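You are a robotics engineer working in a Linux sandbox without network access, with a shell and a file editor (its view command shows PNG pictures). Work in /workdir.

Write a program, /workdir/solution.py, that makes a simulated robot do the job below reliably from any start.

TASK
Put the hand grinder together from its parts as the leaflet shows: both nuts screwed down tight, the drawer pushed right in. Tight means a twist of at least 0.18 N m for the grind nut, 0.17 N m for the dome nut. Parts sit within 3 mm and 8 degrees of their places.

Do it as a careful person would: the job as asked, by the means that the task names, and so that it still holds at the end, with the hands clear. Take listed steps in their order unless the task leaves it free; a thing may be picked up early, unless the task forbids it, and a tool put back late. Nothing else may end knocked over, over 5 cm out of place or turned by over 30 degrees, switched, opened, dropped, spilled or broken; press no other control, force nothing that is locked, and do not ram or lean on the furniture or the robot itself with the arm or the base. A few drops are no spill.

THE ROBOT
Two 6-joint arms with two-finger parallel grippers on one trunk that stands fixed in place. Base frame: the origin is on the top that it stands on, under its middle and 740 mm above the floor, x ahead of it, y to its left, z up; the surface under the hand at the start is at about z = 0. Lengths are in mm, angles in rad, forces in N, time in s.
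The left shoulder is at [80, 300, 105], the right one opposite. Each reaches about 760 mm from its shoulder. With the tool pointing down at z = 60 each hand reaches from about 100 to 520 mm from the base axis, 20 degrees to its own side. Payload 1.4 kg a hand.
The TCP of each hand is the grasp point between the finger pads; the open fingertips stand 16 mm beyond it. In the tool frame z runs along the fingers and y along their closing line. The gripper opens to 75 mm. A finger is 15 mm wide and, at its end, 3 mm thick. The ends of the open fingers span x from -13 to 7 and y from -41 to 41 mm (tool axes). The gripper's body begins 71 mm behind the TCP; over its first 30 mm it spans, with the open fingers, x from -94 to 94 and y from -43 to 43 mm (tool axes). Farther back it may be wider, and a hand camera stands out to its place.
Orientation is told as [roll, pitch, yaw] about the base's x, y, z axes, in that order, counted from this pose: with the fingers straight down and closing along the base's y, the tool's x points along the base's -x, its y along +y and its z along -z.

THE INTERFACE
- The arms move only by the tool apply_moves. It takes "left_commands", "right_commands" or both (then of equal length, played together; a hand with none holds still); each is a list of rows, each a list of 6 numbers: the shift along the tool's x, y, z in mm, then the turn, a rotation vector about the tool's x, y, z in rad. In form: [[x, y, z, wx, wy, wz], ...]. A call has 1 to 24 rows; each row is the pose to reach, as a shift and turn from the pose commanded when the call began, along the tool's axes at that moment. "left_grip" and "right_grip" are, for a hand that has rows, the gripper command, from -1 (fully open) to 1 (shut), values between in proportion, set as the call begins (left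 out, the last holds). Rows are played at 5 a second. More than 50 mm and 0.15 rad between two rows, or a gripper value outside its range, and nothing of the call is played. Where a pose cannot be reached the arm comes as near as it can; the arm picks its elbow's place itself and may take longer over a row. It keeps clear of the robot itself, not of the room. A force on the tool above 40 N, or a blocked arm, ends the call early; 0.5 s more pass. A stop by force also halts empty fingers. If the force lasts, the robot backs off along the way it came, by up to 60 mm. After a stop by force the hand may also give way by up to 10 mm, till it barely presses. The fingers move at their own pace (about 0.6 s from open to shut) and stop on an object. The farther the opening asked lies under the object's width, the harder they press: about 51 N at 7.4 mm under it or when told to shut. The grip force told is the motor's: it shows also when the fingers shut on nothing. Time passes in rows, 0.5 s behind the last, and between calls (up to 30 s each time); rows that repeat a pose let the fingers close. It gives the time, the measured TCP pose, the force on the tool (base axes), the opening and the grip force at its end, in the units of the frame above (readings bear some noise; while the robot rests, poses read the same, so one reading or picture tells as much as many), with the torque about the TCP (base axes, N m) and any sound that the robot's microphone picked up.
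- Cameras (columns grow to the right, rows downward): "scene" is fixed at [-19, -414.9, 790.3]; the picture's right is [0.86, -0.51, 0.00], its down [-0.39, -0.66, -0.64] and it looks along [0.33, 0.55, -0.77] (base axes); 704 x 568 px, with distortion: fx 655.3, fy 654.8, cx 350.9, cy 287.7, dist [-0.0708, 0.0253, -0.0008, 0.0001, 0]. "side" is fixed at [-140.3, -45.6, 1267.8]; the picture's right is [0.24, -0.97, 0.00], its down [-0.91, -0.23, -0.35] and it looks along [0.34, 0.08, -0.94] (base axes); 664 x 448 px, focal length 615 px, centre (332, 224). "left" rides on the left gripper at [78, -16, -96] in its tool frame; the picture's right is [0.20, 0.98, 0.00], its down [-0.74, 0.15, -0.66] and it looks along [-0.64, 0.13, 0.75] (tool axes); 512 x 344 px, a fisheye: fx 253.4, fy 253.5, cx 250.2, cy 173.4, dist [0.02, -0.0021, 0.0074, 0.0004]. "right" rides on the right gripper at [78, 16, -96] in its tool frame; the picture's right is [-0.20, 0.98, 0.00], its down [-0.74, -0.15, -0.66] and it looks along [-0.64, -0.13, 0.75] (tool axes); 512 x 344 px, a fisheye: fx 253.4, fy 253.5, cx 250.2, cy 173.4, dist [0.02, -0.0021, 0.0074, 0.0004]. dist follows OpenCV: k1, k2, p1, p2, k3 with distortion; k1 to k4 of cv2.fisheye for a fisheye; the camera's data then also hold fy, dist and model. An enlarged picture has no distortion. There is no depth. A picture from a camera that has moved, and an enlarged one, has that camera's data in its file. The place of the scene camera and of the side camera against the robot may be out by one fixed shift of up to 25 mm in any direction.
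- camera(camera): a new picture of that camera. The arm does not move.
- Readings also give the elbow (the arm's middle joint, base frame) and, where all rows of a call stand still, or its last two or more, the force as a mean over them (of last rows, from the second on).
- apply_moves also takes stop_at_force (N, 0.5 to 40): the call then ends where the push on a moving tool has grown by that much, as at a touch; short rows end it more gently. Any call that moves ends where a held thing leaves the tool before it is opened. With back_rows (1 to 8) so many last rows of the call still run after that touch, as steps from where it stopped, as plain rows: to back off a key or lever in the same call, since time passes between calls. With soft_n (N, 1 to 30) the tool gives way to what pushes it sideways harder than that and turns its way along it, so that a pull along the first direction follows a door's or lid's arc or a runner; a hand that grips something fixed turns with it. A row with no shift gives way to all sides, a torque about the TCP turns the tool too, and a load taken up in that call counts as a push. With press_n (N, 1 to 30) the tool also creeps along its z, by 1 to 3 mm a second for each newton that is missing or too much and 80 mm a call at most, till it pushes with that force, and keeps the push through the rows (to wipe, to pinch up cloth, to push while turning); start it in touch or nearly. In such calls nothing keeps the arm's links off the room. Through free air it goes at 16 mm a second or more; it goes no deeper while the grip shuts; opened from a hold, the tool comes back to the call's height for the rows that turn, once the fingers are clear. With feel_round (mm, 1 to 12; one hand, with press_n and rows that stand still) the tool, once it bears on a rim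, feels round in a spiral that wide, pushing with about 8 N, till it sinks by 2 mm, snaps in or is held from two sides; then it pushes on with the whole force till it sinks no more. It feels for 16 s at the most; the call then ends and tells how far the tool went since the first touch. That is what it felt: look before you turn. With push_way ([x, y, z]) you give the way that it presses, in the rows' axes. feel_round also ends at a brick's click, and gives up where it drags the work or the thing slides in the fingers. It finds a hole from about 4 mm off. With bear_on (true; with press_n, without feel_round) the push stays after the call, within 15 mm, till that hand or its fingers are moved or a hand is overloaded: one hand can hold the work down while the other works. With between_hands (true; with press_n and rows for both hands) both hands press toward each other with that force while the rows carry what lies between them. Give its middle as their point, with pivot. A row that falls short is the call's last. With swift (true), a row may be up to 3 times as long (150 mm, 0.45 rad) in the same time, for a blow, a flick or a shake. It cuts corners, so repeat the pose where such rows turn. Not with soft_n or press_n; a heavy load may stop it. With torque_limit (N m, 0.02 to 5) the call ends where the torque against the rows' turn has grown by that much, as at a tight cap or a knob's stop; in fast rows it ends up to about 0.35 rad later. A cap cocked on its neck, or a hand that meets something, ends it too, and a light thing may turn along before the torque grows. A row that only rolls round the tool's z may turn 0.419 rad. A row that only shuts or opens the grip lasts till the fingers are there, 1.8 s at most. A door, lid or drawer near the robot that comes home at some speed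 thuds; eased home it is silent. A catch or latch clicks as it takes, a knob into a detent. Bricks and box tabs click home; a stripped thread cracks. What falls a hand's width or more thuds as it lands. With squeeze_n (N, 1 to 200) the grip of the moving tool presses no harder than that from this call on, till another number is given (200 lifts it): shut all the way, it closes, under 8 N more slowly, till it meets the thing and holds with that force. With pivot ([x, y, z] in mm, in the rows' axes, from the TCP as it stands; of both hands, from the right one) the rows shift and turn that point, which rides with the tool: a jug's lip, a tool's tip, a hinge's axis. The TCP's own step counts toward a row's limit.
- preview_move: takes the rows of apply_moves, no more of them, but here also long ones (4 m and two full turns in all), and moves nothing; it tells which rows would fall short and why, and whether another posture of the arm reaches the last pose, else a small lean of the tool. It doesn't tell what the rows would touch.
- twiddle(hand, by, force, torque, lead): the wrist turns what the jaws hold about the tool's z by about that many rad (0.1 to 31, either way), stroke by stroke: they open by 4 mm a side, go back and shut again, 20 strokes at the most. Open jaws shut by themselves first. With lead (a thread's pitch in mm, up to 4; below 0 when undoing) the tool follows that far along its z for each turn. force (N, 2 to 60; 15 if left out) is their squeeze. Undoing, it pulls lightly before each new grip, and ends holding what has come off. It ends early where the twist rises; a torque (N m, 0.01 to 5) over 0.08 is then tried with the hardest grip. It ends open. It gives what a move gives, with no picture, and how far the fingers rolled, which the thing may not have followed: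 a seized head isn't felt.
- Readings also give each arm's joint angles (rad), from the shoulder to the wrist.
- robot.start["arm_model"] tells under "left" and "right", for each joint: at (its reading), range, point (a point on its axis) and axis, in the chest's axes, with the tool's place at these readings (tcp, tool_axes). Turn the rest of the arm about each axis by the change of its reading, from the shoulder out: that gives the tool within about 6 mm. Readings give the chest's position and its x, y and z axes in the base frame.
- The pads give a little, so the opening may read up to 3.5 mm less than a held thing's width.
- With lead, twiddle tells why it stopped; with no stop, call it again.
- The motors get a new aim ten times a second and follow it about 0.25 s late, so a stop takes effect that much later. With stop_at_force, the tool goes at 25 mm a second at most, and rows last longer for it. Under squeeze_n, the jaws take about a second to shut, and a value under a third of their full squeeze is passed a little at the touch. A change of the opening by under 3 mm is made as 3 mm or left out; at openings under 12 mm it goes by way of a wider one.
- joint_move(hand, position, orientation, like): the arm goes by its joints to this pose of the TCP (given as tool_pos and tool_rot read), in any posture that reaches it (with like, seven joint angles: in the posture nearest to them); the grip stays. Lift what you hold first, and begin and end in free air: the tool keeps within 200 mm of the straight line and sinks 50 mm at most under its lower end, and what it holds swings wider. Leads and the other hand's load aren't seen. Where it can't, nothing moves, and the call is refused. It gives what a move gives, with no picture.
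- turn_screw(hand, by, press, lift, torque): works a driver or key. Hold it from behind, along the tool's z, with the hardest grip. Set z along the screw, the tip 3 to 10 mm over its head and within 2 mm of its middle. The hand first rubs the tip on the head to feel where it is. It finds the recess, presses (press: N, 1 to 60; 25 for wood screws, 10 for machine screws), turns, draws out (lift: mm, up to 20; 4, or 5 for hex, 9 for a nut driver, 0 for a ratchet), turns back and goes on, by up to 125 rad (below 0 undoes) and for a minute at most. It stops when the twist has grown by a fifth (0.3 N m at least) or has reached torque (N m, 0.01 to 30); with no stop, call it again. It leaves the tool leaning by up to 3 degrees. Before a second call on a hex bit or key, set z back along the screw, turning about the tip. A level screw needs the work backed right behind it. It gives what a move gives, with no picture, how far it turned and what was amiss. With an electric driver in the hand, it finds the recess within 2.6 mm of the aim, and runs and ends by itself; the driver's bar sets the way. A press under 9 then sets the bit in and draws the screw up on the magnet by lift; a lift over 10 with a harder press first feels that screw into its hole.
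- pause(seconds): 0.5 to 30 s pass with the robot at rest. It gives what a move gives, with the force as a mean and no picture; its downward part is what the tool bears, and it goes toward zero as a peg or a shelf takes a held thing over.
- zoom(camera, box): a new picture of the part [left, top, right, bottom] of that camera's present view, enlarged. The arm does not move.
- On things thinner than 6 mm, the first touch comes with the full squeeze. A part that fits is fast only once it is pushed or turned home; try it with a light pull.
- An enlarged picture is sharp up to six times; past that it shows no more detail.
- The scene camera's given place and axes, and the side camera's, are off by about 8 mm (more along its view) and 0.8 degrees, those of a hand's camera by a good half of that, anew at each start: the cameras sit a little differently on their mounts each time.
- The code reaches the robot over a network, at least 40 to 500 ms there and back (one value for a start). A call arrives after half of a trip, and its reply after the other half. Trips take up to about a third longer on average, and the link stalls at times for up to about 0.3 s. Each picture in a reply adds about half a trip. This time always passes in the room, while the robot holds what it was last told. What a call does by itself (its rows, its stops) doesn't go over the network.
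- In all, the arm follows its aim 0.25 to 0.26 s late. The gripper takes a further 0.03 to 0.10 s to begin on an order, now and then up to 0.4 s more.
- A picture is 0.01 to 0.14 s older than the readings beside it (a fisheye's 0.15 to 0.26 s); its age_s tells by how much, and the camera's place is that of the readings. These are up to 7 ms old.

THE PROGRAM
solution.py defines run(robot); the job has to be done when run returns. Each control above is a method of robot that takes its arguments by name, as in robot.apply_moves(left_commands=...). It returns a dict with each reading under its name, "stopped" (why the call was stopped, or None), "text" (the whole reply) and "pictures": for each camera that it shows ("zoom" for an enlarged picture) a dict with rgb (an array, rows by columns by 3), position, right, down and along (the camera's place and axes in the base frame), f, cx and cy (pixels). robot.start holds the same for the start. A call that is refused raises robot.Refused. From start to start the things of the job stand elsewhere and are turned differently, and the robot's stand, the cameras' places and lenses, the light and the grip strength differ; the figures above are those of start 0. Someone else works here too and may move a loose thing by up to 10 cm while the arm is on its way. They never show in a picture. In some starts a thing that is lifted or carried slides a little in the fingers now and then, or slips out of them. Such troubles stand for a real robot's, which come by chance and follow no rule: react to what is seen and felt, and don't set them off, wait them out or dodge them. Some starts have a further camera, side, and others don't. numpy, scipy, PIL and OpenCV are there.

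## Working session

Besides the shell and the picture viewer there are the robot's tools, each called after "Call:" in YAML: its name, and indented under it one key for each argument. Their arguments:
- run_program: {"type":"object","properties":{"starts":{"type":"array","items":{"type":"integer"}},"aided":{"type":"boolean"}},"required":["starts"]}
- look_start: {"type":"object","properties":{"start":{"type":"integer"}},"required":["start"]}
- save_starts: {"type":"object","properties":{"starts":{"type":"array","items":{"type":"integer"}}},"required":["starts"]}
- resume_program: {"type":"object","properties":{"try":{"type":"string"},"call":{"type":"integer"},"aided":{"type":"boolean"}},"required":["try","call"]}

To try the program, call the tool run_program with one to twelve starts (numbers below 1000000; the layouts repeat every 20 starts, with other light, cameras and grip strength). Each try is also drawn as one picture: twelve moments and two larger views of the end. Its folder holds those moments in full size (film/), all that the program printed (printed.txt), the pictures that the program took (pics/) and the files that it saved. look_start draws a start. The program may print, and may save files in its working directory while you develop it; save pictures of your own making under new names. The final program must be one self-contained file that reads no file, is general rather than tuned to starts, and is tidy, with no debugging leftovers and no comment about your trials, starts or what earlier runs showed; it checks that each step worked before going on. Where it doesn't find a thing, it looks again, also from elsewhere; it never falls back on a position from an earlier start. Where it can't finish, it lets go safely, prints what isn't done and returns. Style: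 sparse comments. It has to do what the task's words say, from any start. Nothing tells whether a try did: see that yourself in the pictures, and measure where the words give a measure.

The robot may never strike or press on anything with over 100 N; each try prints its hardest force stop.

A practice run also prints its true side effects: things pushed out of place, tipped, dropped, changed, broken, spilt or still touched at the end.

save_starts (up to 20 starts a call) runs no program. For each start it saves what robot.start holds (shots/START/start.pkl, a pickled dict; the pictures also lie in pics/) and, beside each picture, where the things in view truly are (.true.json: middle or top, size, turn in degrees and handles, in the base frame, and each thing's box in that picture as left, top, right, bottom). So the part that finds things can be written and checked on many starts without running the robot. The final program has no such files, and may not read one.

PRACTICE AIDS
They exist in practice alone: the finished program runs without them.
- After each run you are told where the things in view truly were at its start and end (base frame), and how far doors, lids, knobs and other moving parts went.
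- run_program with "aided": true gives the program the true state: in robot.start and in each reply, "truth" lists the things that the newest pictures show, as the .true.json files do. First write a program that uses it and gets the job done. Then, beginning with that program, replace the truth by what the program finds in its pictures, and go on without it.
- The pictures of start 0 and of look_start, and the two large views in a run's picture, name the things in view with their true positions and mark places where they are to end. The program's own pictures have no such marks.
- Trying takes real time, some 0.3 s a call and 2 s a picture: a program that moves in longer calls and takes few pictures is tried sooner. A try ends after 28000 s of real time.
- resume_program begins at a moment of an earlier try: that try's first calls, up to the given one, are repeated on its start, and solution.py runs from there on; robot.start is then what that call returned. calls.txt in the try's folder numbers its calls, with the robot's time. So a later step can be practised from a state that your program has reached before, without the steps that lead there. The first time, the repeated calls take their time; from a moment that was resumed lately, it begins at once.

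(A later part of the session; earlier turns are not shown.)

```bash
cd /workdir && wc -l src/*.py dev/*.py && cat solution.py && cat dev/live.py && sed 's/  */ /g; s/\[ /[/g' runs/035_start5/log.txt | cut -c1-170
```

```text
   166 src/arms.py
   138 src/core.py
   401 src/job.py
   188 src/planner.py
   178 src/shapes.py
   268 src/survey.py
   158 src/vision.py
   249 src/world.py
    35 dev/aid.py
    24 dev/aided.py
    45 dev/arm.py
    23 dev/c0.py
    35 dev/c1.py
    32 dev/c2.py
    39 dev/d1.py
    19 dev/d2.py
    45 dev/dims.py
    21 dev/dims2.py
    19 dev/e1.py
    53 dev/ex.py
    40 dev/f1.py
    15 dev/f2.py
    10 dev/h1.py
    21 dev/k0.py
    17 dev/k1.py
    53 dev/kin.py
    40 dev/live.py
    26 dev/models.py
    13 dev/mont.py
    14 dev/plot.py
     8 dev/s1.py
    25 dev/s2.py
     5 dev/t0.py
    14 dev/t1.py
    26 dev/t2.py
    18 dev/t3.py
    17 dev/t4.py
    29 dev/t5.py
     8 dev/t6.py
     9 dev/v0.py
    20 dev/v1.py
   257 dev/vis.py
  2821 total
import sys;sys.path.insert(0,'/workdir/dev')
import live
def run(robot): live.quiet(robot,'/workdir/runs/034_start5/ck5.pkl')
# dev wrapper: traces, checkpoints after each step, resume from a checkpoint
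import os;os.environ['OMP_NUM_THREADS']=os.environ['OPENBLAS_NUM_THREADS']='1'
from aided import *
import job,core,traceback
cv2.setNumThreads(1)
class Count:
    def __init__(s,r,n=0): s.r=r;s.n=n;s.start=r.start;s.Refused=r.Refused
    def __getattr__(s,k):
        def f(**a): s.n+=1;return getattr(s.r,k)(**a)
        return f
def run(robot,resume=None,stop=None):
    R=Count(robot);ims=[];os.makedirs('tr',exist_ok=True);sheet=[0]
    def flush():
        if ims: mont(ims,'tr/%02d.jpg'%sheet[0],8);sheet[0]+=1;ims.clear()
    def hook(c,n,view,shape,T,score):
        ims.append(label(draw(view,[(shape,T)],170),'%d %s %s %.2f'%(R.n,c[:2],n[:5],score)))
        if len(ims)==32: flush()
    core.TRACES[:]=[hook]
    if resume:
        J,R.n,k0=pickle.load(open(resume,'rb'));J.world.robot=R;J.world.shapes.update({n:Shape(p) for n,p in PIECES.items()})
        steps=list(J.steps());J.steps=lambda:steps[k0:];J.survey.begin=lambda:None
    else: J=job.Job(R);k0=0
    k=[k0];retry=J.retry
    def again(step,*a,**kw):
        saved={x:J.__dict__.pop(x) for x in('retry','steps') if x in J.__dict__};J.survey.__dict__.pop('begin',0);J.world.robot=None
        ov,J.survey.overviews=J.survey.overviews,{};L=J.world.lenses;J.world.lenses={c:{**p,'rgb':np.zeros(p['rgb'].shape[:2]+(0,))} for c,p in L.items()};sh,J.world.shapes=J.world.shapes,{}
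        J.world.reply={x:v for x,v in J.world.reply.items() if x!='pictures'}
        pickle.dump((J,R.n,k[0]),open('ck%d.pkl'%k[0],'wb'));J.__dict__.update(saved);J.world.robot=R;J.survey.overviews=ov;J.world.lenses=L;J.world.shapes=sh
        print('#### step',k[0],step.__name__,a,'call',R.n,'cpu',round(time.process_time()),flush=True)
        if k[0]==stop: raise KeyboardInterrupt
        k[0]+=1;return retry(step,*a,**kw)
    J.retry=again
    try: J.run()
    except KeyboardInterrupt: pass
    finally: flush()
def quiet(robot,*a,**k):
    with open('log.txt','w') as f,contextlib.redirect_stdout(f):
        try: run(robot,*a,**k)
        except Exception: traceback.print_exc(file=f)
    L=open('log.txt').read().split('\n');print('\n'.join([l[:110] for l in L if l.startswith(('Trying','Stopped','Trace'))][:6]+[l[:150] for l in L[-2:]]))
#### step 5 screw ('grind nut',) call 171 cpu 1
arc right 0.7 [1.88 -0.32]
body left 0.7 2.18
height [0.59 0.7 0.6 ] 6.83 7.52
stroke 0 False True 7.52 turned 2.2 w 28.2 27.8 tq 0.05 0.12 miss [-1.61 -0.49 0.63] [-0.89 -1.06 1.03]
stroke 1 False True 7.08 turned 2.19 w 29.0 29.0 tq -0.02 0.09 miss [-1.69 -0.5 0.13] [-1.97 -0.35 -0.25]
stroke 2 False True 6.64 turned 2.2 w 28.3 27.8 tq 0.0 0.07 miss [0.01 -0.14 0.9 ] [-1.68 -0.41 -0.93]
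stroke 3 False True 6.21 turned 2.2 w 29.0 29.0 tq 0.0 0.01 miss [-0.81 0.1 0.81] [-0.28 -1.99 1.08]
stroke 4 False True 5.77 turned 2.2 w 27.8 27.8 tq 0.01 0.05 miss [-1.29 0.59 0.64] [-1.86 -0.6 -0.23]
stroke 5 False True 5.33 turned 2.2 w 29.0 29.0 tq -0.01 0.08 miss [-1.1 0.84 -0.08] [-0.95 -0.5 0.41]
height [0.61 0.67 0.59] 4.89 5.02
stroke 6 False True 5.02 turned 2.19 w 28.0 27.8 tq -0.02 0.07 miss [-1.46 -0.2 0.56] [-0.66 -0.17 0.63]
stroke 7 False True 4.59 turned 2.2 w 29.0 29.0 tq -0.01 0.11 miss [-1.27 -0.42 0.4 ] [-0.87 0.35 -0.48]
stroke 8 False True 4.15 turned 2.19 w 28.2 27.8 tq -0.01 0.03 miss [-0.37 -0.02 0.62] [-0.55 -0.05 -0.42]
stroke 9 False True 3.72 turned 2.2 w 29.0 29.0 tq -0.02 0.1 miss [-1.37 -0.11 0.45] [0.36 -0.3 -0.37]
stroke 10 False True 3.28 turned 2.19 w 28.2 27.8 tq 0.0 0.13 miss [-0.46 -0.44 1.22] [-0.84 0.25 -0.24]
stroke 11 False True 2.84 turned 2.2 w 29.0 29.0 tq -0.01 0.08 miss [-1.27 -0.34 0.56] [-0.35 0. -0.12]
height [0.65 0.71 0.59] 2.4 2.15
stroke 12 False True 2.15 turned 2.19 w 28.0 27.8 tq -0.01 0.05 miss [0.79 -0.34 -0.55] [-1.06 0.25 -0.97]
stroke 13 False True 1.71 turned 2.2 w 29.0 29.0 tq 0.01 -0.04 miss [0.48 -0.54 0.5 ] [0.23 -0.8 0.2 ]
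stroke 14 False True 1.28 turned 2.19 w 28.2 27.8 tq -0.01 0.06 miss [-0.63 -1.13 0.55] [-0.84 0.27 -0.5 ]
stroke 15 False True 0.84 turned 2.19 w 29.0 29.0 tq 0.05 0.05 miss [0.29 -0.66 -0.02] [-0.42 0.33 -1.03]
stroke 16 False True 0.4 turned 2.2 w 28.2 27.8 tq -0.02 0.04 miss [-0.23 -0.85 0.11] [-0.52 0.31 -0.48]
stopped: stopped in row 11 (right hand): the torque grew by the amount asked; the commanded pose is now the measured one
stroke 17 True False 0.0 turned 0.33 w 28.8 28.8 tq 0.0 0.01 miss [-0.79 -0.86 -0.69] [-0.52 0.67 -0.09]
 prove 0.17 0.9 19.1 28.8
 prove 0.2 0.91 20.24 28.8
 prove 0.17 1.23 21.06 28.8
 prove 0.24 1.09 22.34 28.8
 prove 0.27 1.37 23.22 28.6
height [0.55 0.64 0.53] 0.0 0.32
stopped: stopped in row 3 (right hand): the torque grew by the amount asked; the commanded pose is now the measured one
stroke 18 True False 0.32 turned 0.02 w 27.5 27.5 tq 0.02 -0.06 miss [0.78 0.12 -0.55] [-1.43 1.16 -0.65]
 prove 0.16 0.97 1.18 27.5
 prove 0.46 1.34 1.96 27.5
 prove 0.16 1.53 2.91 27.5
 prove 0.18 1.73 3.87 27.5
 prove 0.44 2.01 4.74 27.5
seat grind nut left [0.7 0.65] [-0.52 0.86 1.48 0. ] 2.07
seat grind nut right [0.72 0.6 ] [-0.35 0.38 0.69 0. ] 0.54
Done: the grind nut tightened
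#### step 6 fit ('lock ring',) call 251 cpu 6
grip lock ring left 1.53 0.67 1.53 phi 30.0 tilt 29.98 20.0
inspect lock ring 0.83 0.85 [0.8 -0.24 -0. ] 0.19
low look 0.83 0.58 [-0.58 -0.09 -0.07 -0. -0. -0.01]
at grip [1.23 0.58 -0.5 0. -0. -0. ]
width 17.8
in hand left 0.76 0.09 [3.47 -0.16 14.14] 0.52
body right 0.73 1.89
body right 0.74 0.61
sight right [0.61 1.12 0.8 0.73] [-5.11 4.1 47.28] 2.11
sight left [0.63 0.67 0.73 0.16] [-5.46 4.55 47.16] 0.56
sight right [0.6 0.03 0.79 0.5 ] [-0.61 0.28 36.94] 0.83
sight left [0.7 0.7 0.75 0.24] [-0.82 0.56 37.26] 0.48
peck [0. 0.] 23 [18.79 0.22 0.01 0. ]
lowered [0.49 2.46 0.01 0. ]
seat lock ring right [0.74 0.51] [-2.12 2.16 1.28 0. ] 1.99
seat lock ring left [0.7 0.73] [-0.56 0.74 0.73 0. ] 0.5
Done: the lock ring fitted
#### step 7 fit ('crank',) call 281 cpu 14
grip crank right 4.51 0.33 inf phi 20.0 tilt 20.0 22.8
inspect crank 0.35 0.76 [0.95 0.93 0.62] 0.62
low look 0.78 0.32 [-0.57 0.34 -0.04 0. -0.01 0.01]
at grip [-0.25 -0.89 0.26 -0. 0. -0. ]
width 22.1
in hand right 0.72 0.09 [-40.94 0.08 17.26] 1.21
in hand right 0.77 0.18 [-40.77 0.31 17.44] 1.19
inspect crank 0.35 0.8 [49.58 -27.82 1.66] 0.43
grip crank right 1.24 0.58 1.24 phi 40.0 tilt 39.99 22.8
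inspect crank 0.68 0.8 [-1.86 1.24 0.93] 0.09
low look 0.75 0.69 [0.4 -0.33 -0.21 0.01 -0.01 0. ]
at grip [0.42 -0.76 0.77 0. -0. 0. ]
width 22.1
in hand right 0.66 0.11 [-2.79 -42.19 7.67] 0.86
body left 0.71 1.62
body left 0.72 1.11
sight left [0.45 0.54 0.74 0.15] [-1.56 -1.15 37.55] 2.12
sight right [0.61 1.37 0.78 1.33] [-0.37 -1.35 37.55] 1.08
sight scene [0.67 0.24 0.82 4.23] [-0.06 -1.01 37.04] 0.65
sight left [0.6 0.07 0.69 0.28] [-1.01 0.41 27.7 ] 0.95
sight right [0.66 0.17 0.76 0.8 ] [-0.43 0.59 28.28] 0.77
sight scene [0.77 0.02 0.82 2.46] [-0.3 0.74 28.03] 0.61
peck [0. 0.] 13 [8.77 0.73 0.01 0.07]
lowered [-0.2 0.56 0.01 0.07]
seat crank left [0.67 0.65] [2.41 2.3 6. 3.95] 2.05
seat crank right [0.61 0.78] [1.07 0.98 6.27 4.21] 0.79
Done: the crank fitted
#### step 8 fit ('dome nut',) call 331 cpu 29
grip dome nut left 0.96 0.48 0.96 phi 30.0 tilt 30.01 24.0
inspect dome nut 0.55 0.74 [-43.98 -9.13 -0. ] 0.57
found dome nut left 0.55 [223.77 -173.65 25.19] 47.67
grip dome nut right 0.15 0.11 0.15 phi 40.0 tilt 25.75 24.0
inspect dome nut 0.75 0.36 [36.83 10.29 -2.84] 0.48
found dome nut right 0.75 [226.84 -182.8 19.91] 0.13
grip dome nut left 0.96 0.48 0.96 phi 30.0 tilt 29.9 24.0
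inspect dome nut 0.51 0.75 [-44.57 -23.63 0.07] 0.63
found dome nut left 0.51 [222.72 -174.33 25.14] 55.38
grip dome nut right 0.23 0.19 0.23 phi 40.0 tilt 21.54 24.0
inspect dome nut 0.6 0.32 [43.15 9.22 35.59] 8.3
found dome nut right 0.6 [226.41 -184.89 17.9 ] 48.17
grip dome nut left 0.64 0.36 0.64 phi 70.0 tilt 27.54 24.0
inspect dome nut 0.84 0.26 [-39.31 16.92 -0.74] 0.86
found dome nut left 0.84 [227.43 -182.4 19.9 ] 0.02
grip dome nut left 0.96 0.48 0.96 phi 30.0 tilt 30.02 24.0
inspect dome nut 0.61 0.75 [-21.29 -9.74 -0. ] 0.6
found dome nut left 0.61 [228.3 -181.49 20.11] 0.08
grip dome nut left 0.96 0.49 0.96 phi 30.0 tilt 30.06 24.0
inspect dome nut 0.53 0.75 [-46.74 -16.56 -0.04] 0.1
found dome nut left 0.53 [225.38 -172.63 24.2 ] 60.7
grip dome nut right 0.23 0.19 0.23 phi 40.0 tilt 21.58 24.0
inspect dome nut 0.64 0.37 [53.11 6.38 20.48] 0.03
found dome nut right 0.64 [226.2 -183.1 19.01] 15.15
Stopped, as it did not work in several tries. Not done: the dome nut fitted; the dome nut tightened; the drawer fitted; the drawer pushed in
```

```bash
cd /workdir && cat src/job.py
```

```text
from planner import *

# ---------------------------------------------------------------- the job

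PITCH = 1.25
CRANK_LEAD = 4 * DEG
PECKS = [(0, 0), (0, 0), *(1.8 * spin(Z, circle(6))[:, :2, 0]), *(3.4 * spin(Z, circle(8))[:, :2, 0])]


class Job:
    def __init__(self, robot):
        self.world = World(robot)
        self.arms = [Arm(self.world, hand) for hand in SIDES]
        self.survey, self.planner = Survey(self.world, self.arms), Planner(self.world, self.arms)

    def other(self, arm):
        return self.arms[arm is self.arms[0]]

    def cameras(self, arm):
        return [self.other(arm).hand, arm.hand, *sorted(self.world.lenses.keys() - SIDES.keys())]

    def find(self, *names):
        if not self.survey.search(*names):
            raise Trouble("not found: " + ", ".join(name for name in names if name not in self.world.anchors))

    def place(self, name, out=0, turn=0):
        """A part's pose so far out from its seat."""
        return self.world.pose("body") @ shift(FITS[name].seat + FITS[name].way * out) @ spin(Z, turn)

    def misfit(self, name):
        """How far a part is out along its way, how far beside that way, and its tilt and turn against the body."""
        T, way = inv(self.place(name)) @ self.world.pose(name), FITS[name].way
        turn = 0 if name in TINTS else wrap(heading(T[:3, 0]), np.pi * (1 if name == "hopper" else 2))
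        return T[:3, 3] @ way, norm(np.cross(T[:3, 3], way)), slant(T[:3, 2]), turn

    def check_body(self, arm):
        """Make sure where the body is. False if it had to be searched for."""
        world = self.world
        world.loosen("body", spreads(1.5, 1) * LEVEL)
        for camera in self.cameras(arm):
            score = world.look(camera, "body", least=.48)
            say("body", camera, score, world.surprise)
            if score > .48:
                return True
        self.survey.find_body_again()
        return False

    def check_held(self, arm, name):
        if arm.load != name or arm.width < 5:
            self.world.forget(name)
            raise Trouble(f"the {name} is not in the hand")

    def look_in_hand(self, arm, name):
        """Measure how the part sits in the fingers, however far it has slid."""
        world, shape = self.world, self.world.shapes[name]
        self.check_held(arm, name)
        world.loosen(name, spreads(1.5, 3))
        for camera in (arm.hand, self.other(arm).hand):
            picture = world.picture(camera, world.middle(name), shape.radius + 12) or world.picture(camera)
            score = world.measure(camera, picture, name)
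            say("in hand", camera, score, world.surprise, apply(inv(arm.pose), world.middle(name)), slant(world.pose(name)[:3, 2]) / DEG)
            if score < FOUND:
                world.loosen(name, spreads(3, 8))
                score = world.measure(camera, picture, name)
            if score > FOUND:
                break

    def take(self, name):
        world = self.world
        arm, grip, width = self.planner.choose_grip(name)
        planned = world.pose(name) @ grip
        self.planner.failures.append((arm.hand, planned))
        self.other(arm).park()
        arm.travel(shift(HOVER) @ planned, min(width + SPARE, 75))
        if world.holders[name] != "body":
            if not self.survey.inspect(name, arm.hand):
                self.planner.failures.pop()
                world.forget(name)
                raise Trouble(f"the {name} is not where it was")
            change = step_between(planned, world.pose(name) @ grip)
            if norm(change[:3]) > 12 or norm(change[3:]) > 8 * DEG:
                self.planner.failures.pop()
                return None
            arm.glide(shift(14 * Z) @ world.pose(name) @ grip, hold=1)
            world.loosen(name, spreads(.5, 1))
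            score = world.look(arm.hand, name, least=.35)
            say("low look", score, world.surprise, step_between(planned, world.pose(name) @ grip))
            if score < .3:
                raise Trouble(f"the {name} does not show between the fingers")
        goal = world.pose(name) @ grip
        arm.glide(shift(2 * Z) @ goal, pace=8, hold=1)
        arm.settle(goal, (1.5, 1.5, .8))
        say("at grip", step_between(goal, arm.pose))
        arm.grip(0, 6, squeeze_n=25)
        say("width", arm.width)
        if not width - 5 < arm.width < width + 2:
            world.loosen(name, spreads(4, 6))
            raise Trouble(f"the {name} was not gripped")
        # the pads centre the part and turn it flat against them
        T = world.pose(name) @ grip
        closing, pad = arm.pose[:3, 1], apply(T, (2, 0, 12))
        T = nudge(T, pad, np.r_[closing * (closing @ (arm.pose[:3, 3] - pad)), np.cross(T[:3, 1], closing)])
        on_shaft = world.holders[name] == "body"
        world.put(name, T @ inv(grip), spreads(1, 2), arm.hand)
        arm.move(Z * (FITS[name].clear - self.misfit(name)[0]) if on_shaft else HOVER, hold=1)
        self.check_held(arm, name)
        self.planner.failures.pop()
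        return arm

    def let_go(self, arm, name, holder, away):
        T = self.world.pose(name)
        arm.grip(min(arm.width + 14, 75), 4)
        self.world.put(name, T, spreads(3, 5), holder)
        arm.move(away, pace=20)

    def put_down(self, arm, name, T):
        goal = shift(Z) @ T @ inv(self.world.pose(name)) @ arm.pose
        arm.travel(shift(HOVER) @ goal)
        self.look_in_hand(arm, name)
        goal = shift(Z * (1 - self.world.drop(name, self.world.pose(name)))) @ arm.pose
        arm.glide(shift(3 * Z) @ goal, pace=10, hold=1)
        arm.settle(goal, (4, 4, 1))
        self.let_go(arm, name, None, HOVER)
        if not self.survey.inspect(name, arm.hand):
            self.world.forget(name)

    def sight(self, arm, name, cameras):
        """Measure a held part against the shaft's top or the drawer's opening, till their offset is sure."""
        world, shape = self.world, self.world.shapes[name]
        target, reach = ((0, -52, 32), 45) if name == "drawer" else ((0, 0, SHAFT_TOP - 12), 22)
        for k, camera in enumerate(cameras):
            focus, middle = apply(world.pose("body"), target), world.middle(name)
            picture = world.picture(camera, (focus + middle) / 2, norm(focus - middle) / 2 + max(shape.radius, reach) + 6)
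            scores = world.measure(camera, picture, "body", focus, reach), world.surprise, world.measure(camera, picture, name), world.surprise
            say("sight", camera, np.array(scores), apply(inv(self.place(name)), world.pose(name)[:3, 3]), world.uncertainty(name, "body"))
            if k and world.uncertainty(name, "body") < .7:
                break

    def mount(self, arm, name, turn):
        world, fit = self.world, FITS[name]
        turn += CRANK_LEAD * (name == "crank")

        def tool(out, aside=(0, 0)):
            across = np.c_[X, np.cross(X, fit.way)] @ aside
            return shift(world.pose("body")[:3, :3] @ across) @ self.place(name, out, turn) @ inv(world.pose(name)) @ arm.pose

        if not self.check_body(arm):
            return
        self.planner.failures.append((arm.hand, tool(fit.release)))
        arm.travel(tool(fit.clear))
        self.check_held(arm, name)
        if not self.check_body(arm):
            return
        world.loosen(name, spreads(1.5, 3))
        self.sight(arm, name, self.cameras(arm))
        arm.glide(tool(fit.clear), pace=8)
        lift = np.array([0, -1.5]) * (name == "drawer")
        for k, aside in enumerate(PECKS + lift):
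            arm.glide(tool(fit.mouth + 5, aside), pace=12, hold=1)
            arm.settle(tool(fit.mouth + 5, aside))
            if k < 2:
                world.loosen(name, spreads(.3 + k, .5 + 2 * k))
                self.sight(arm, name, self.cameras(arm))
                arm.settle(tool(fit.mouth + 4, aside))
            depth = max(fit.mouth - 9, fit.release)
            arm.move(world.pose("body")[:3, :3] @ fit.way * (depth - 2 - self.misfit(name)[0]), pace=3, hold=1)
            self.check_held(arm, name)
            say("peck", aside, depth, np.array(self.misfit(name)))
            if self.misfit(name)[0] < (fit.mouth + depth) / 2:
                break
        else:
            arm.glide(tool(fit.clear))
            raise Trouble(f"the {name} does not go on")
        self.planner.failures.pop()
        if depth > fit.release:
            arm.glide(tool(fit.release, aside), pace=7, hold=1)
        if self.misfit(name)[0] > fit.release + 1:
            arm.move(world.pose("body")[:3, :3] @ fit.way * -3, pace=2, hold=1)
        say("lowered", np.array(self.misfit(name)))
        self.check_held(arm, name)
        self.let_go(arm, name, "body", HOVER - 30 * world.pose("body")[:3, 1] if name == "drawer" else Z * (fit.clear - fit.release))
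        self.look_at_seat(arm, name, fit.release * (name in ("drawer", "grind nut", "dome nut")))

    def look_at_seat(self, arm, name, out=None):
        """Measure a part on the body: where it should have sunk to, or else where it was last known."""
        world, last = self.world, self.world.pose(name)
        way = world.pose("body")[:3, :3] @ FITS[name].way
        for T in [last] if out is None else [shift(way * (out - self.misfit(name)[0])) @ last, last]:
            world.put(name, T, spreads(1.5 + 2 * np.abs(way), 4), "body")
            seen = 0
            for camera in self.cameras(arm):
                picture = world.picture(camera, world.middle(name), 75)
                scores = world.measure(camera, picture, "body", world.middle(name), 70), world.measure(camera, picture, name)
                seen += min(scores) > FOUND
                say("seat", name, camera, np.array(scores), np.array(self.misfit(name)) / [1, 1, DEG, DEG], world.uncertainty(name, "body"))
                if seen > 1:
                    break
            if seen:
                return True
        return False

    def is_on(self, name):
        if self.world.holders[name] != "body":
            return False
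        out, aside, tilt, turn = self.misfit(name)
        if name in ("drawer", "grind nut", "dome nut"):
            return out < FITS[name].release + (15 if name == "drawer" else 2.5) and aside < 5
        return out < 2.5 and aside < 3 and tilt < (10 if name == "crank" else 6) * DEG and abs(turn - CRANK_LEAD * (name == "crank")) < 6 * DEG

    def recover(self):
        """Get the hands up and clear; a part that is still held stays held."""
        for arm in self.arms:
            if arm.load and arm.width < 5:
                self.world.forget(arm.load)
            with contextlib.suppress(Trouble):
                if not arm.load and self.world.reply[arm.hand + "_grip_force"] > 3:
                    arm.grip(min(arm.width + 14, 75))
                arm.rise()

    def retry(self, step, *details, tries=8):
        """Repeat a step till it reports that it is done."""
        for _ in range(tries):
            try:
                if step(*details):
                    return
            except (Trouble, self.world.robot.Refused) as trouble:
                print("Trying again:", trouble)
                self.recover()
        raise Trouble("it did not work in several tries")

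    def fit(self, name):
        world = self.world
        self.find("body", name)
        if self.is_on(name):
            return True
        if name in ("ring burr", "lock ring") and world.pose(name)[2, 2] < 0 and not world.holders[name]:
            world.put(name, turned_over(world.shapes[name], world.pose(name)), spreads(3, 5))
        arm = next((arm for arm in self.arms if arm.load == name), None) or self.take(name)
        if arm:
            self.look_in_hand(arm, name)
            turn, rest = self.planner.choose_place(arm, name)
            if rest is None:
                self.mount(arm, name, turn)
            else:
                self.put_down(arm, name, rest)
        return name in world.anchors and self.is_on(name)

    def reach_arc(self, name, point, tilts, width, solids):
        """Bring an open hand round a thing on the shaft, ready for the longest turn."""
        arm, tilt, yaws = self.planner.widest_arc(point(), tilts, (width, width + 14), solids)
        if arm is None:
            raise Trouble(f"there is no room to turn the {name}")
        say("arc", arm.hand, tilt, yaws[[0, -1]])
        self.other(arm).park()
        middle = yaws[len(yaws) // 2]
        above = Z * (self.world.pose("body")[2, 3] + SHAFT_TOP + 40 - point()[2])
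        arm.travel(pinch(point() + above, middle, max(tilt, .6)), width + 24)
        if not self.check_body(arm):
            raise Trouble("the body is not where it was")
        self.world.look(arm.hand, "body")
        arm.glide(pinch(point() + above, middle, max(tilt, .6)))
        arm.glide(pinch(point() + 4 * Z, middle, tilt), hold=1)
        return arm, tilt, yaws

    def screw(self, name):
        """Run a nut down stroke by stroke, then tighten it."""
        world, width = self.world, FITS[name].width
        out, height = self.misfit(name)[0], FITS[name].contacts[0][2] + (name == "dome nut")

        def point():
            return self.place(name, max(out, 0) + height)[:3, 3]

        def arc(yaws):
            return world.joints_for(arm.hand, shift(lead) @ pinch(point(), yaws, tilt))

        arm, tilt, yaws = self.reach_arc(name, point, (.55, .7), width, self.planner.surroundings(name))
        at, lead, firm, tight = len(yaws) // 2, np.zeros(3), out < .5, 0
        for stroke in range(45):
            if stroke % 6 == 0:
                world.loosen(name, spreads([.1, .1, 1], .3))
                picture = world.picture(arm.hand, world.middle(name), 55)
                scores = [world.measure(arm.hand, picture, "body", world.middle(name), 45)]
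                scores += [world.measure(arm.hand, picture, part) for part in ("hopper", "lock ring", name) if world.holders.get(part) == "body"]
                say("height", np.array(scores), out, self.misfit(name)[0])
                out = self.misfit(name)[0]
            arm.follow(arc(yaws[at::-1]), wait=3, hold=1, swing=.14, opening=width + 14)
            goal = pinch(point(), yaws[0], tilt)
            miss = step_between(goal, arm.pose)
            arm.settle(goal, (2.5, 2.5, 1.5))
            lead = np.clip(arm.aim()[:3, 3] - goal[:3, 3], -3, 3)
            arm.grip(0, 4, squeeze_n=50 if firm else 25)
            gripped, before, tq = arm.width, arm.pose, world.reply[arm.hand + "_wrist_torque"][2]
            if not width - 6 < gripped < width + 1.5:
                raise Trouble(f"the {name} was not gripped")
            if firm:
                free = arm.follow(arc(yaws[:9]), swing=.035, torque_limit=.26)
            else:
                free = arm.follow(arc(yaws), swing=.13, torque_limit=.15)
            turned = -step_between(before, arm.pose)[5]
            at = int(np.clip(round(turned / .1), 0, len(yaws) - 1))
            say("stroke", stroke, firm, free, out, "turned", turned, "w", gripped, arm.width, "tq", tq, world.reply[arm.hand + "_wrist_torque"][2], "miss", miss[:3], step_between(pinch(point(), yaws[0] - turned, tilt), arm.pose)[:3])
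            sunk = min(turned / (2 * np.pi) * PITCH, max(out, 0))
            world.anchors[name] = shift(-Z * sunk) @ world.anchors[name]
            out -= sunk
            tight = (tight + 1) * (firm and not free)
            if tight:
                for k in range(5):
                    arm.glide(nudge(arm.aim(), point(), np.r_[0, 0, 0, 0, 0, -.02]))
                    say("  prove", world.reply[arm.hand + "_wrist_torque"][2], step_between(arm.aim(), arm.pose)[5] / DEG, -step_between(before, arm.pose)[5] / DEG, arm.width)
            if tight == 2:
                break
            firm = not free or (out < .3 and not firm)
        arm.follow(arc(np.linspace(yaws[at], yaws[len(yaws) // 2], 12)), wait=3, opening=width + 14)
        arm.move(Z * (SHAFT_TOP + 40 - FITS[name].seat[2] - height))
        seen = self.look_at_seat(arm, name)
        return tight == 2 and seen and self.misfit(name)[0] < 2

    def push_drawer(self):
        world = self.world
        cost, arm, tool = self.planner.choose_push(world.pose("body"), self.planner.surroundings("drawer"))
        if cost == np.inf:
            raise Trouble("the drawer's knob is out of reach")
        self.other(arm).park()
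        out = self.misfit("drawer")[0] + 14
        arm.travel(shift(HOVER) @ self.place("drawer", out) @ tool, 0)
        if not self.check_body(arm):
            return False
        arm.glide(self.place("drawer", out) @ tool, hold=1)
        arm.settle(self.place("drawer", out) @ tool, (2, 2, 2))
        arm.glide(self.place("drawer", 8) @ tool, pace=6)
        arm.glide(self.place("drawer", -10) @ tool, pace=2, hold=2)
        say("pushed", step_between(self.place("drawer") @ tool, arm.pose), world.reply[arm.hand + "_ft_force"])
        arm.glide(self.place("drawer", 25) @ tool)
        arm.move(HOVER, opening=75)
        return self.look_at_seat(arm, "drawer", 0) and self.misfit("drawer")[0] < 1.5

    def turn_body(self):
        """Turn the body by its shaft, with most of its weight taken off the board, till its opening can be reached."""
        world = self.world
        self.find("body")
        angle = self.planner.choose_turn()
        if abs(angle) < 20 * DEG:
            return True

        def point():
            return apply(world.pose("body"), Z * 118)

        solids = {**self.planner.surroundings(), "body": world.pieces("body", world.pose("body"))[:7]}
        arm, tilt, yaws = self.reach_arc("body", point, (.1, .3), 8, solids)
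        count = min(int(abs(angle) / .1) + 3, len(yaws))
        half, start = len(yaws) // 2, (len(yaws) - count) // 2
        used = yaws[start:start + count][::1 if angle < 0 else -1]
        arm.follow(world.joints_for(arm.hand, pinch(point(), np.linspace(yaws[half], used[0], 12), tilt, 12)), hold=1)
        arm.settle(pinch(point(), used[0], tilt, 12), (1, 1, 4))
        arm.grip(0, 5, squeeze_n=200)
        say("shaft width", arm.width)
        if arm.width < 3:
            raise Trouble("the shaft was not gripped")
        held, hinge = arm.pose, point()
        for _ in range(6):
            miss = step_between(arm.pose, shift(3 * Z) @ held)
            say("lift", miss * [1, 1, 1, 57, 57, 57], step_between(held, arm.aim()) * [1, 1, 1, 57, 57, 57], world.reply[arm.hand + "_ft_force"])
            if miss[2] < 1:
                break
            arm.glide(nudge(arm.aim(), arm.aim()[:3, 3], miss + np.r_[0, 0, 6, 0, 0, 0]), pace=4, hold=1)
        lead = step_between(held, arm.aim())
        poses = shift(hinge) @ spin(Z, used - used[0]) @ shift(-hinge) @ held
        arm.follow(world.joints_for(arm.hand, np.array([nudge(T, T[:3, 3], lead) for T in poses])), swing=.08, hold=1)
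        say("turned", step_between(poses[-1], arm.pose) * [1, 1, 1, 57, 57, 57], world.reply[arm.hand + "_ft_force"], arm.width)
        arm.glide(poses[-1], pace=3, hold=1)
        arm.grip(30)
        arm.glide(pinch(hinge + 75 * Z, yaws[half], .6))
        for name in FITS.keys() & world.anchors.keys():
            if norm((world.middle(name) - hinge)[:2]) < 100 + world.shapes[name].radius:
                world.forget(name)
        world.forget("body")
        self.survey.search(*PARTS)
        return False

    def steps(self):
        yield "the body turned to where it can be worked on", self.turn_body
        for name in FITS:
            yield f"the {name} fitted", self.fit, name
            if name.endswith("nut"):
                yield f"the {name} tightened", self.screw, name
        yield "the drawer pushed in", self.push_drawer

    def run(self):
        steps = list(self.steps())
        try:
            self.survey.begin()
            while steps:
                self.retry(*steps[0][1:])
                print("Done:", steps.pop(0)[0], flush=True)
        except (Trouble, self.world.robot.Refused) as trouble:
            print(f"Stopped, as {trouble}. Not done:", "; ".join(step[0] for step in steps))
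        self.survey.park(0)


def run(robot):
    Job(robot).run()
```

```bash
cd /workdir && cat src/core.py src/shapes.py
```

```text
import collections
import contextlib
import copy
import itertools
import cv2
import numpy as np
from scipy.spatial.transform import Rotation

# ---------------------------------------------------------------- geometry

X, Y, Z = np.eye(3)
SAME = np.eye(4)
DOWN = np.diag([-1., 1, -1, 1])


def first(pair):
    return pair[0]


def norm(v):
    return np.linalg.norm(v, axis=-1)


def unit(v):
    return v / (norm(v)[..., None] + 1e-12)


def wrap(angle, period=2 * np.pi):
    return (angle + period / 2) % period - period / 2


def shift(v):
    v = np.asarray(v, float)
    T = np.tile(SAME, v.shape[:-1] + (1, 1))
    T[..., :3, 3] = v
    return T


def spin(axis, angle):
    angle = np.asarray(angle, float)[..., None, None]
    K = np.zeros((4, 4))
    K[:3, :3] = np.cross(np.eye(3), axis)
    return SAME + np.sin(angle) * K + (1 - np.cos(angle)) * (K @ K)


def inv(T):
    back = np.tile(SAME, T.shape[:-2] + (1, 1))
    back[..., :3, :3] = np.swapaxes(T[..., :3, :3], -1, -2)
    back[..., :3, 3:] = -back[..., :3, :3] @ T[..., :3, 3:]
    return back


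def apply(T, points):
    """Points through one pose, or an (n, 3) array of them through a stack of poses."""
    origin = T[:3, 3] if T.ndim == 2 else T[..., None, :3, 3]
    return np.asarray(points, float) @ np.swapaxes(T[..., :3, :3], -1, -2) + origin


def nudge(T, centre, step):
    """Move T by step[:3] and turn it about centre by the rotation vector step[3:]."""
    return shift(centre + step[:3]) @ spin(unit(step[3:]), norm(step[3:])) @ shift(-centre) @ T


def step_between(A, B, point=np.zeros(3)):
    """The nudge that takes A to B, about a point given in their own frame."""
    return np.r_[apply(B, point) - apply(A, point), Rotation.from_matrix(B[:3, :3] @ A[:3, :3].T).as_rotvec()]


def heading(v):
    return np.arctan2(v[..., 1], v[..., 0])


def slant(v):
    return np.arccos(np.clip(v[..., 2], -1, 1))


def pointing(yaw, tilt):
    """A tool whose fingers lean by tilt towards yaw, the camera trailing."""
    return spin(Z, yaw) @ spin(Y, -np.asarray(tilt)) @ DOWN


# ---------------------------------------------------------------- kinematics

SIDES = {"left": 1, "right": -1}
LOWEST = np.array([-2.5, -1.535, .48, -1.535, -1.535, -2.059])
HIGHEST = np.array([2.5, 2.059, 3.054, 1.535, 1.535, 2.059])
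AXES = (Z, Y, Y, Y, X, Z)
LINKS = np.array([(20, 0, 105), (0, 0, 264), (-60, 0, 245), (0, 0, 74.06), (0, 0, 0), (44, 0, 166.3)])


def arm_base(hand):
    return np.array([60., 300 * SIDES[hand], 0])


def link_frames(hand, q):
    """The frames at the base, shoulder, elbow, wrist joints and tool."""
    frames = [shift(arm_base(hand) + 0 * q[..., :3])]
    for i, (axis, link) in enumerate(zip(AXES, LINKS)):
        frames.append(frames[-1] @ spin(axis, q[..., i]) @ shift(link))
    return frames


def solve_joints(hand, T):
    """Joint angles for tool poses; nan where out of reach."""
    wrist = T[..., :3, 3] - T[..., :3, :3] @ LINKS[5] - arm_base(hand)
    swing = heading(wrist)
    M = spin(Z, -swing) @ T
    pitch = np.arctan2(M[..., 0, 2], M[..., 2, 2]) % (2 * np.pi)
    out = norm(wrist[..., :2]) - LINKS[0, 0] - LINKS[3, 2] * np.sin(pitch)
    high = wrist[..., 2] - LINKS[0, 2] - LINKS[3, 2] * np.cos(pitch)
    upper, fore = norm(LINKS[1:3])
    cosine = (out**2 + high**2 - upper**2 - fore**2) / (2 * upper * fore)
    bend = np.arccos(np.where(np.abs(cosine) < .985, cosine, np.nan))
    shoulder = np.arctan2(out, high) - np.arctan2(fore * np.sin(bend), upper + fore * np.cos(bend))
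    elbow = bend + np.arctan2(-LINKS[2, 0], LINKS[2, 2])
    lean, roll = np.arcsin(np.clip(-M[..., 1, 2], -1, 1)), np.arctan2(M[..., 1, 0], M[..., 1, 1])
    return np.stack([swing, shoulder, elbow, pitch - shoulder - elbow, lean, roll], -1)


def joint_room(q):
    return np.nan_to_num(np.minimum(q - LOWEST, HIGHEST - q).min(-1), nan=-9)


def read_tool(reply, hand):
    roll, pitch, yaw = reply[hand + "_tool_rot"]
    return shift(reply[hand + "_tool_pos"]) @ spin(Z, yaw) @ spin(Y, pitch) @ spin(X, roll) @ DOWN


def say(*items):
    print(*(np.round(x, 2) if isinstance(x, (float, np.floating, np.ndarray)) else x for x in items), flush=True)


TRACES = []


def trace(*items):
    for hook in TRACES:
        hook(*items)
from core import *

# ---------------------------------------------------------------- shapes


class Piece:
    """A simple solid: a grid of surface points, an inside test and a hull (frame, half sizes, radius)."""

    def moved(self, T):
        twin = copy.copy(self)
        twin.back, twin.grid, twin.hull = self.back @ inv(T), apply(T, self.grid), (T @ self.hull[0], self.hull[1])
        return twin


class Turned(Piece):
    """A solid of revolution from its (radius, height) outline."""

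    def __init__(self, outline, frame=SAME):
        outline = np.array(outline, float)
        self.back, self.low = inv(frame), outline[:, 1].min() - 1
        cells = np.round((outline - [0, self.low]) * 4).astype(np.int32)
        raster = np.zeros((cells[:, 1].max() + 6, cells[:, 0].max() + 6), np.uint8)
        self.raster = cv2.erode(cv2.fillPoly(raster, [cells], 1), np.ones((3, 3), np.uint8))
        around = np.arange(48) * 2 * np.pi / 48
        r, z = outline.T[:, :, None]
        self.grid = apply(frame, np.dstack([r * np.cos(around), r * np.sin(around), z + 0 * around]))
        self.hull = frame @ shift(Z * (z.max() + z.min()) / 2), np.array([0, 0, np.ptp(z) / 2, r.max()])

    def holds(self, points):
        p = apply(self.back, points)
        col = np.minimum(norm(p[..., :2]) * 4 + .5, self.raster.shape[1] - 1).astype(int)
        row = np.clip((p[..., 2] - self.low) * 4 + .5, 0, self.raster.shape[0] - 1).astype(int)
        return self.raster[row, col] > 0


class Loft(Piece):
    """A solid through rectangles (x0, x1, y0, y1, z) of rising z."""

    def __init__(self, rows, frame=SAME):
        self.rows, self.back = np.array(rows, float), inv(frame)
        grid = self.rows[:, [[1, 3, 4], [0, 3, 4], [0, 2, 4], [1, 2, 4]]]
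        self.grid = apply(frame, np.vstack([0 * grid[:1] + grid[0].mean(0), grid, 0 * grid[:1] + grid[-1].mean(0)]))
        low, high = grid.min((0, 1)), grid.max((0, 1))
        self.hull = frame @ shift((low + high) / 2), np.r_[(high - low) / 2, 0]

    def holds(self, points):
        x, y, z = np.moveaxis(apply(self.back, points), -1, 0)
        levels = self.rows[:, 4]
        x0, x1, y0, y1 = (np.interp(z, levels, side) if np.ptp(side) else side[0] for side in self.rows.T[:4])
        return (x > x0 + .3) & (x < x1 - .3) & (y > y0 + .3) & (y < y1 - .3) & (z > levels[0] + .3) & (z < levels[-1] - .3)


def block(x0, x1, y0, y1, z0, z1, frame=SAME):
    return Loft([(x0, x1, y0, y1, z0), (x0, x1, y0, y1, z1)], frame)


def tube(bore, radius, z0, z1, inner=.8, outer=.8):
    return Turned([(bore + inner, z0), (radius - outer, z0), (radius, z0 + outer), (radius, z1 - outer),
                   (radius - outer, z1), (bore + inner, z1), (bore, z1 - inner), (bore, z0 + inner)])


def grid_edges(v):
    """Rows of start, end and the normals of the two faces that meet there."""
    beside, above = np.roll(v, -1, 1), np.roll(v, -1, 0)
    normal = unit(np.cross(np.roll(above, -1, 1) - v, above - beside))
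    rings = np.dstack([v, beside, normal, np.roll(normal, 1, 0)])
    sides = np.dstack([v, above, normal, np.roll(normal, 1, 1)])
    e = np.vstack([rings.reshape(-1, 12), sides.reshape(-1, 12)])
    bent = np.abs(e[:, 6:9] - e[:, 9:]).max(1) > 1e-4
    return e[bent & (norm(e[:, :3] - e[:, 3:6]) > .05) & (norm(e[:, 6:9]) > .5) & (norm(e[:, 9:]) > .5)]


class Shape:
    def __init__(self, pieces):
        self.pieces = pieces
        edges = np.vstack([grid_edges(piece.grid) for piece in pieces])
        count = np.ceil(norm(edges[:, 3:6] - edges[:, :3]) / 5).astype(int)
        index = np.concatenate([np.arange(n) for n in count])[:, None]
        edges = np.repeat(edges, count, 0)
        self.span = (edges[:, 3:6] - edges[:, :3]) / np.repeat(count, count)[:, None]
        self.start = edges[:, :3] + index * self.span
        self.faces = edges[:, 6:].reshape(-1, 2, 3)
        self.sharp = self.faces.prod(1).sum(1) < .8
        self.middle = (self.start.min(0) + self.start.max(0)) / 2
        self.radius = norm(self.start - self.middle).max()


def screened(pieces, points, eye):
    """Which points lie behind any of the pieces, seen from the eye."""
    hidden = np.zeros(len(points), bool)
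    if not len(points):
        return hidden
    ray, frames, sizes = unit(eye - points), *(np.array(column) for column in zip(*(piece.hull for piece in pieces)))
    half = (sizes[:, :3] + sizes[:, 3:] * [1, 1, 0])[:, None]
    p, d = (points - frames[:, None, :3, 3]) @ frames[:, :3, :3], ray @ frames[:, :3, :3] + 1e-9
    a, b = (-half - p) / d, (half - p) / d
    near, far = np.maximum(np.minimum(a, b).max(2), .6), np.minimum(np.maximum(a, b).min(2), norm(eye - points))
    for k in np.flatnonzero((near < far).any(1)):
        i = np.flatnonzero((near[k] < far[k]) & ~hidden)
        depth = near[k, i, None] + (far - near)[k, i, None] * np.linspace(.01, .99, 20)
        hidden[i] = pieces[k].holds(points[i, None] + ray[i, None] * depth[..., None]).any(1)
    return hidden


SHAFT_TOP = 166
BOARD = np.array([250, 140, 10])
BODY = [
    block(-63, 63, -56, 63, 3, 14), block(-52, -30.3, -52, 52, 13.9, 50.1), block(30.3, 52, -52, 52, 13.9, 50.1),
    block(-52, 52, 42, 52, 13.9, 50.1), block(-56.7, 56.7, -52, 56.7, 50, 63.5), block(-40, 40, -40, 40, 0, 4),
    Turned([(22.5, 63.4), (29, 63.4), (29, 70.5), (27.8, 71.7), (23.7, 71.7), (22.5, 70.5)]),
    Turned([(0, 60), (3.9, 60), (3.9, SHAFT_TOP - 1), (2.9, SHAFT_TOP), (0, SHAFT_TOP)]),
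    *(Turned([(0, 62.5), (3, 62.5), (3, 64.1), (0, 64.6)], shift((x, y, 0))) for x in (-44, 44) for y in (-42.3, 42.3))]
PIECES = {
    "body": BODY,
    "cone burr": [Turned([(5.27, 0), (14.2, 0), (14.4, 10.2), (9.1, 22), (5.27, 22), (4.27, 21), (4.27, 1)])],
    "ring burr": [tube(15.1, 21.75, 0, 20, 1.2, 1.1)],
    "hopper": [
        Turned([(23.7, 0), (28.3, 0), (28.3, 12.1), (32.1, 15.5), (43.6, 37.8), (43.6, 38.2), (40.5, 38.2), (23.7, 15.5)]),
        block(-40, 40, -4.83, 4.83, 32.45, 36.65), tube(5.3, 10, 30.6, 52, .7, .9)],
    "grind nut": [tube(4.27, 14.8, 0, 10, .85, .85)],
    "lock ring": [tube(4.33, 10, 0, 10)],
    "crank": [
        tube(4.07, 11.4, 0, 11.8, .6), block(9, 91.5, -5.8, 5.8, .57, 3.3),
        Turned([(0, 3), (5, 3), (6.8, 12), (11.56, 21.7), (11.9, 28.5), (10.8, 32.1), (5, 35.5), (0, 36)], shift(X * 84))],
    "dome nut": [Turned([
        (5, 0), (11.1, 0), (11.85, .8), (11.85, 12.3),
        *((11.2 * np.cos(a), 11.7 + 8.3 * np.sin(a)) for a in np.linspace(0, np.pi / 2, 8)), (0, 13), (4.2, 13), (4.2, .8)])],
    "drawer": [
        block(-29.1, -25.6, 0, 88.4, 0, 32.9), block(25.6, 29.1, 0, 88.4, 0, 32.9), block(-29.1, 29.1, 84.9, 88.4, 0, 32.9),
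        block(-29.1, 29.1, 0, 88.4, 0, 4), block(-36, 36, -7.2, 0, 0, 40.3),
        Turned([(0, 0), (4, 0), (4, 11.8), (8.7, 12.9), (8.7, 19.9), (7.7, 21), (0, 21)], shift((0, -7.2, 21.5)) @ spin(X, np.pi / 2))],
    "board": [block(-BOARD[0], BOARD[0], -BOARD[1], BOARD[1], 0, BOARD[2])],
    "leaflet": [block(-210, 210, 0, 3, 0, 297, spin(X, -.47))],
}
PARTS = list(PIECES)[:-2]
TRUNK = Turned([(0, 0), (55, 0), (55, 60), (30, 60), (30, 500), (0, 500)])
TURRET = Turned([(0, 0), (42, 0), (42, 140), (0, 140)])
# a finger's cross-sections: x0, x1, inner and outer face beyond the opening, z
FINGER = np.array([(-62, 7.8, 3.2, 28, -63), (-59.8, 7.6, 3.2, 22.7, -47.3), (-28, 7.3, .8, 7.45, -10.6), (-4.6, 7, 0, 2.8, 16)])


def finger_pieces(width, sections=FINGER):
    return [Loft([(x0, x1, *sorted(side * (width / 2 + np.array(faces))), z) for x0, x1, *faces, z in sections]) for side in (-1, 1)]


def arm_pieces(hand, frames, width):
    tool, aside = frames[6], -16 * SIDES[hand]
    return [piece.moved(tool) for piece in finger_pieces(width)] + [
        block(-94, 15, -60, 60, -101, -70, tool), block(-80, -8, -38, 38, -166, -100, tool),
        block(-38, 38, -45, 45, -74, 38, frames[4]), block(-35, 35, -38, 38, -245, 35, frames[3]),
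        block(-35, 100, -45, 45, -290, -200, frames[3]), block(-42, 42, -42, 42, -300, 0, frames[2]),
        TURRET.moved(frames[0]), block(-38, 38, -102, 102, 0, 12, frames[0]),
        block(15, 100, aside - 22, aside + 22, -120, -78, tool)]


def hand_balls(hand, width):
    """Rows of x, y, z, radius that cover the hand, the fingers first."""
    balls = []
    for z, count in ((14.6, 2), (6, 3), (-10, 3), (-29, 3), (-47, 3), (-60, 3)):
        x0, x1, inner, outer = (np.interp(z, FINGER[:, 4], column) for column in FINGER.T[:4])
        r = (outer - inner) / 2
        balls += [(x, side * (width / 2 + inner + r), z, r) for x in np.linspace(x0 + r, x1 - r, count) for side in (-1, 1)]
    balls += [(x, y, -88, 19) for x in (-77, -52, -27, -2) for y in (-42, -14, 14, 42)]
    balls += [(x, -.2 * x * SIDES[hand], -100, r) for x, r in ((25, 16), (50, 16), (80, 26))]
    return np.array(balls + [(-44, 0, -130, 42), (-44, 0, -166, 42)])


def hull_distance(points, frame, size):
    """Signed distance to a box or upright cylinder: half sizes and radius."""
    d = np.abs((points - frame[:3, 3]) @ frame[:3, :3]) - size[:3]
    flat = norm(np.maximum(d[..., :2], 0)) + np.minimum(d[..., :2].max(-1), 0) - size[3]
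    return np.hypot(np.maximum(flat, 0), np.maximum(d[..., 2], 0)) + np.minimum(np.maximum(flat, d[..., 2]), 0)


def rod_distance(points, a, b):
    along = (b - a)[..., None, :]
    p = points - a[..., None, :]
    return norm(p - along * np.clip((p * along).sum(-1) / (along**2).sum(-1), 0, 1)[..., None])
```

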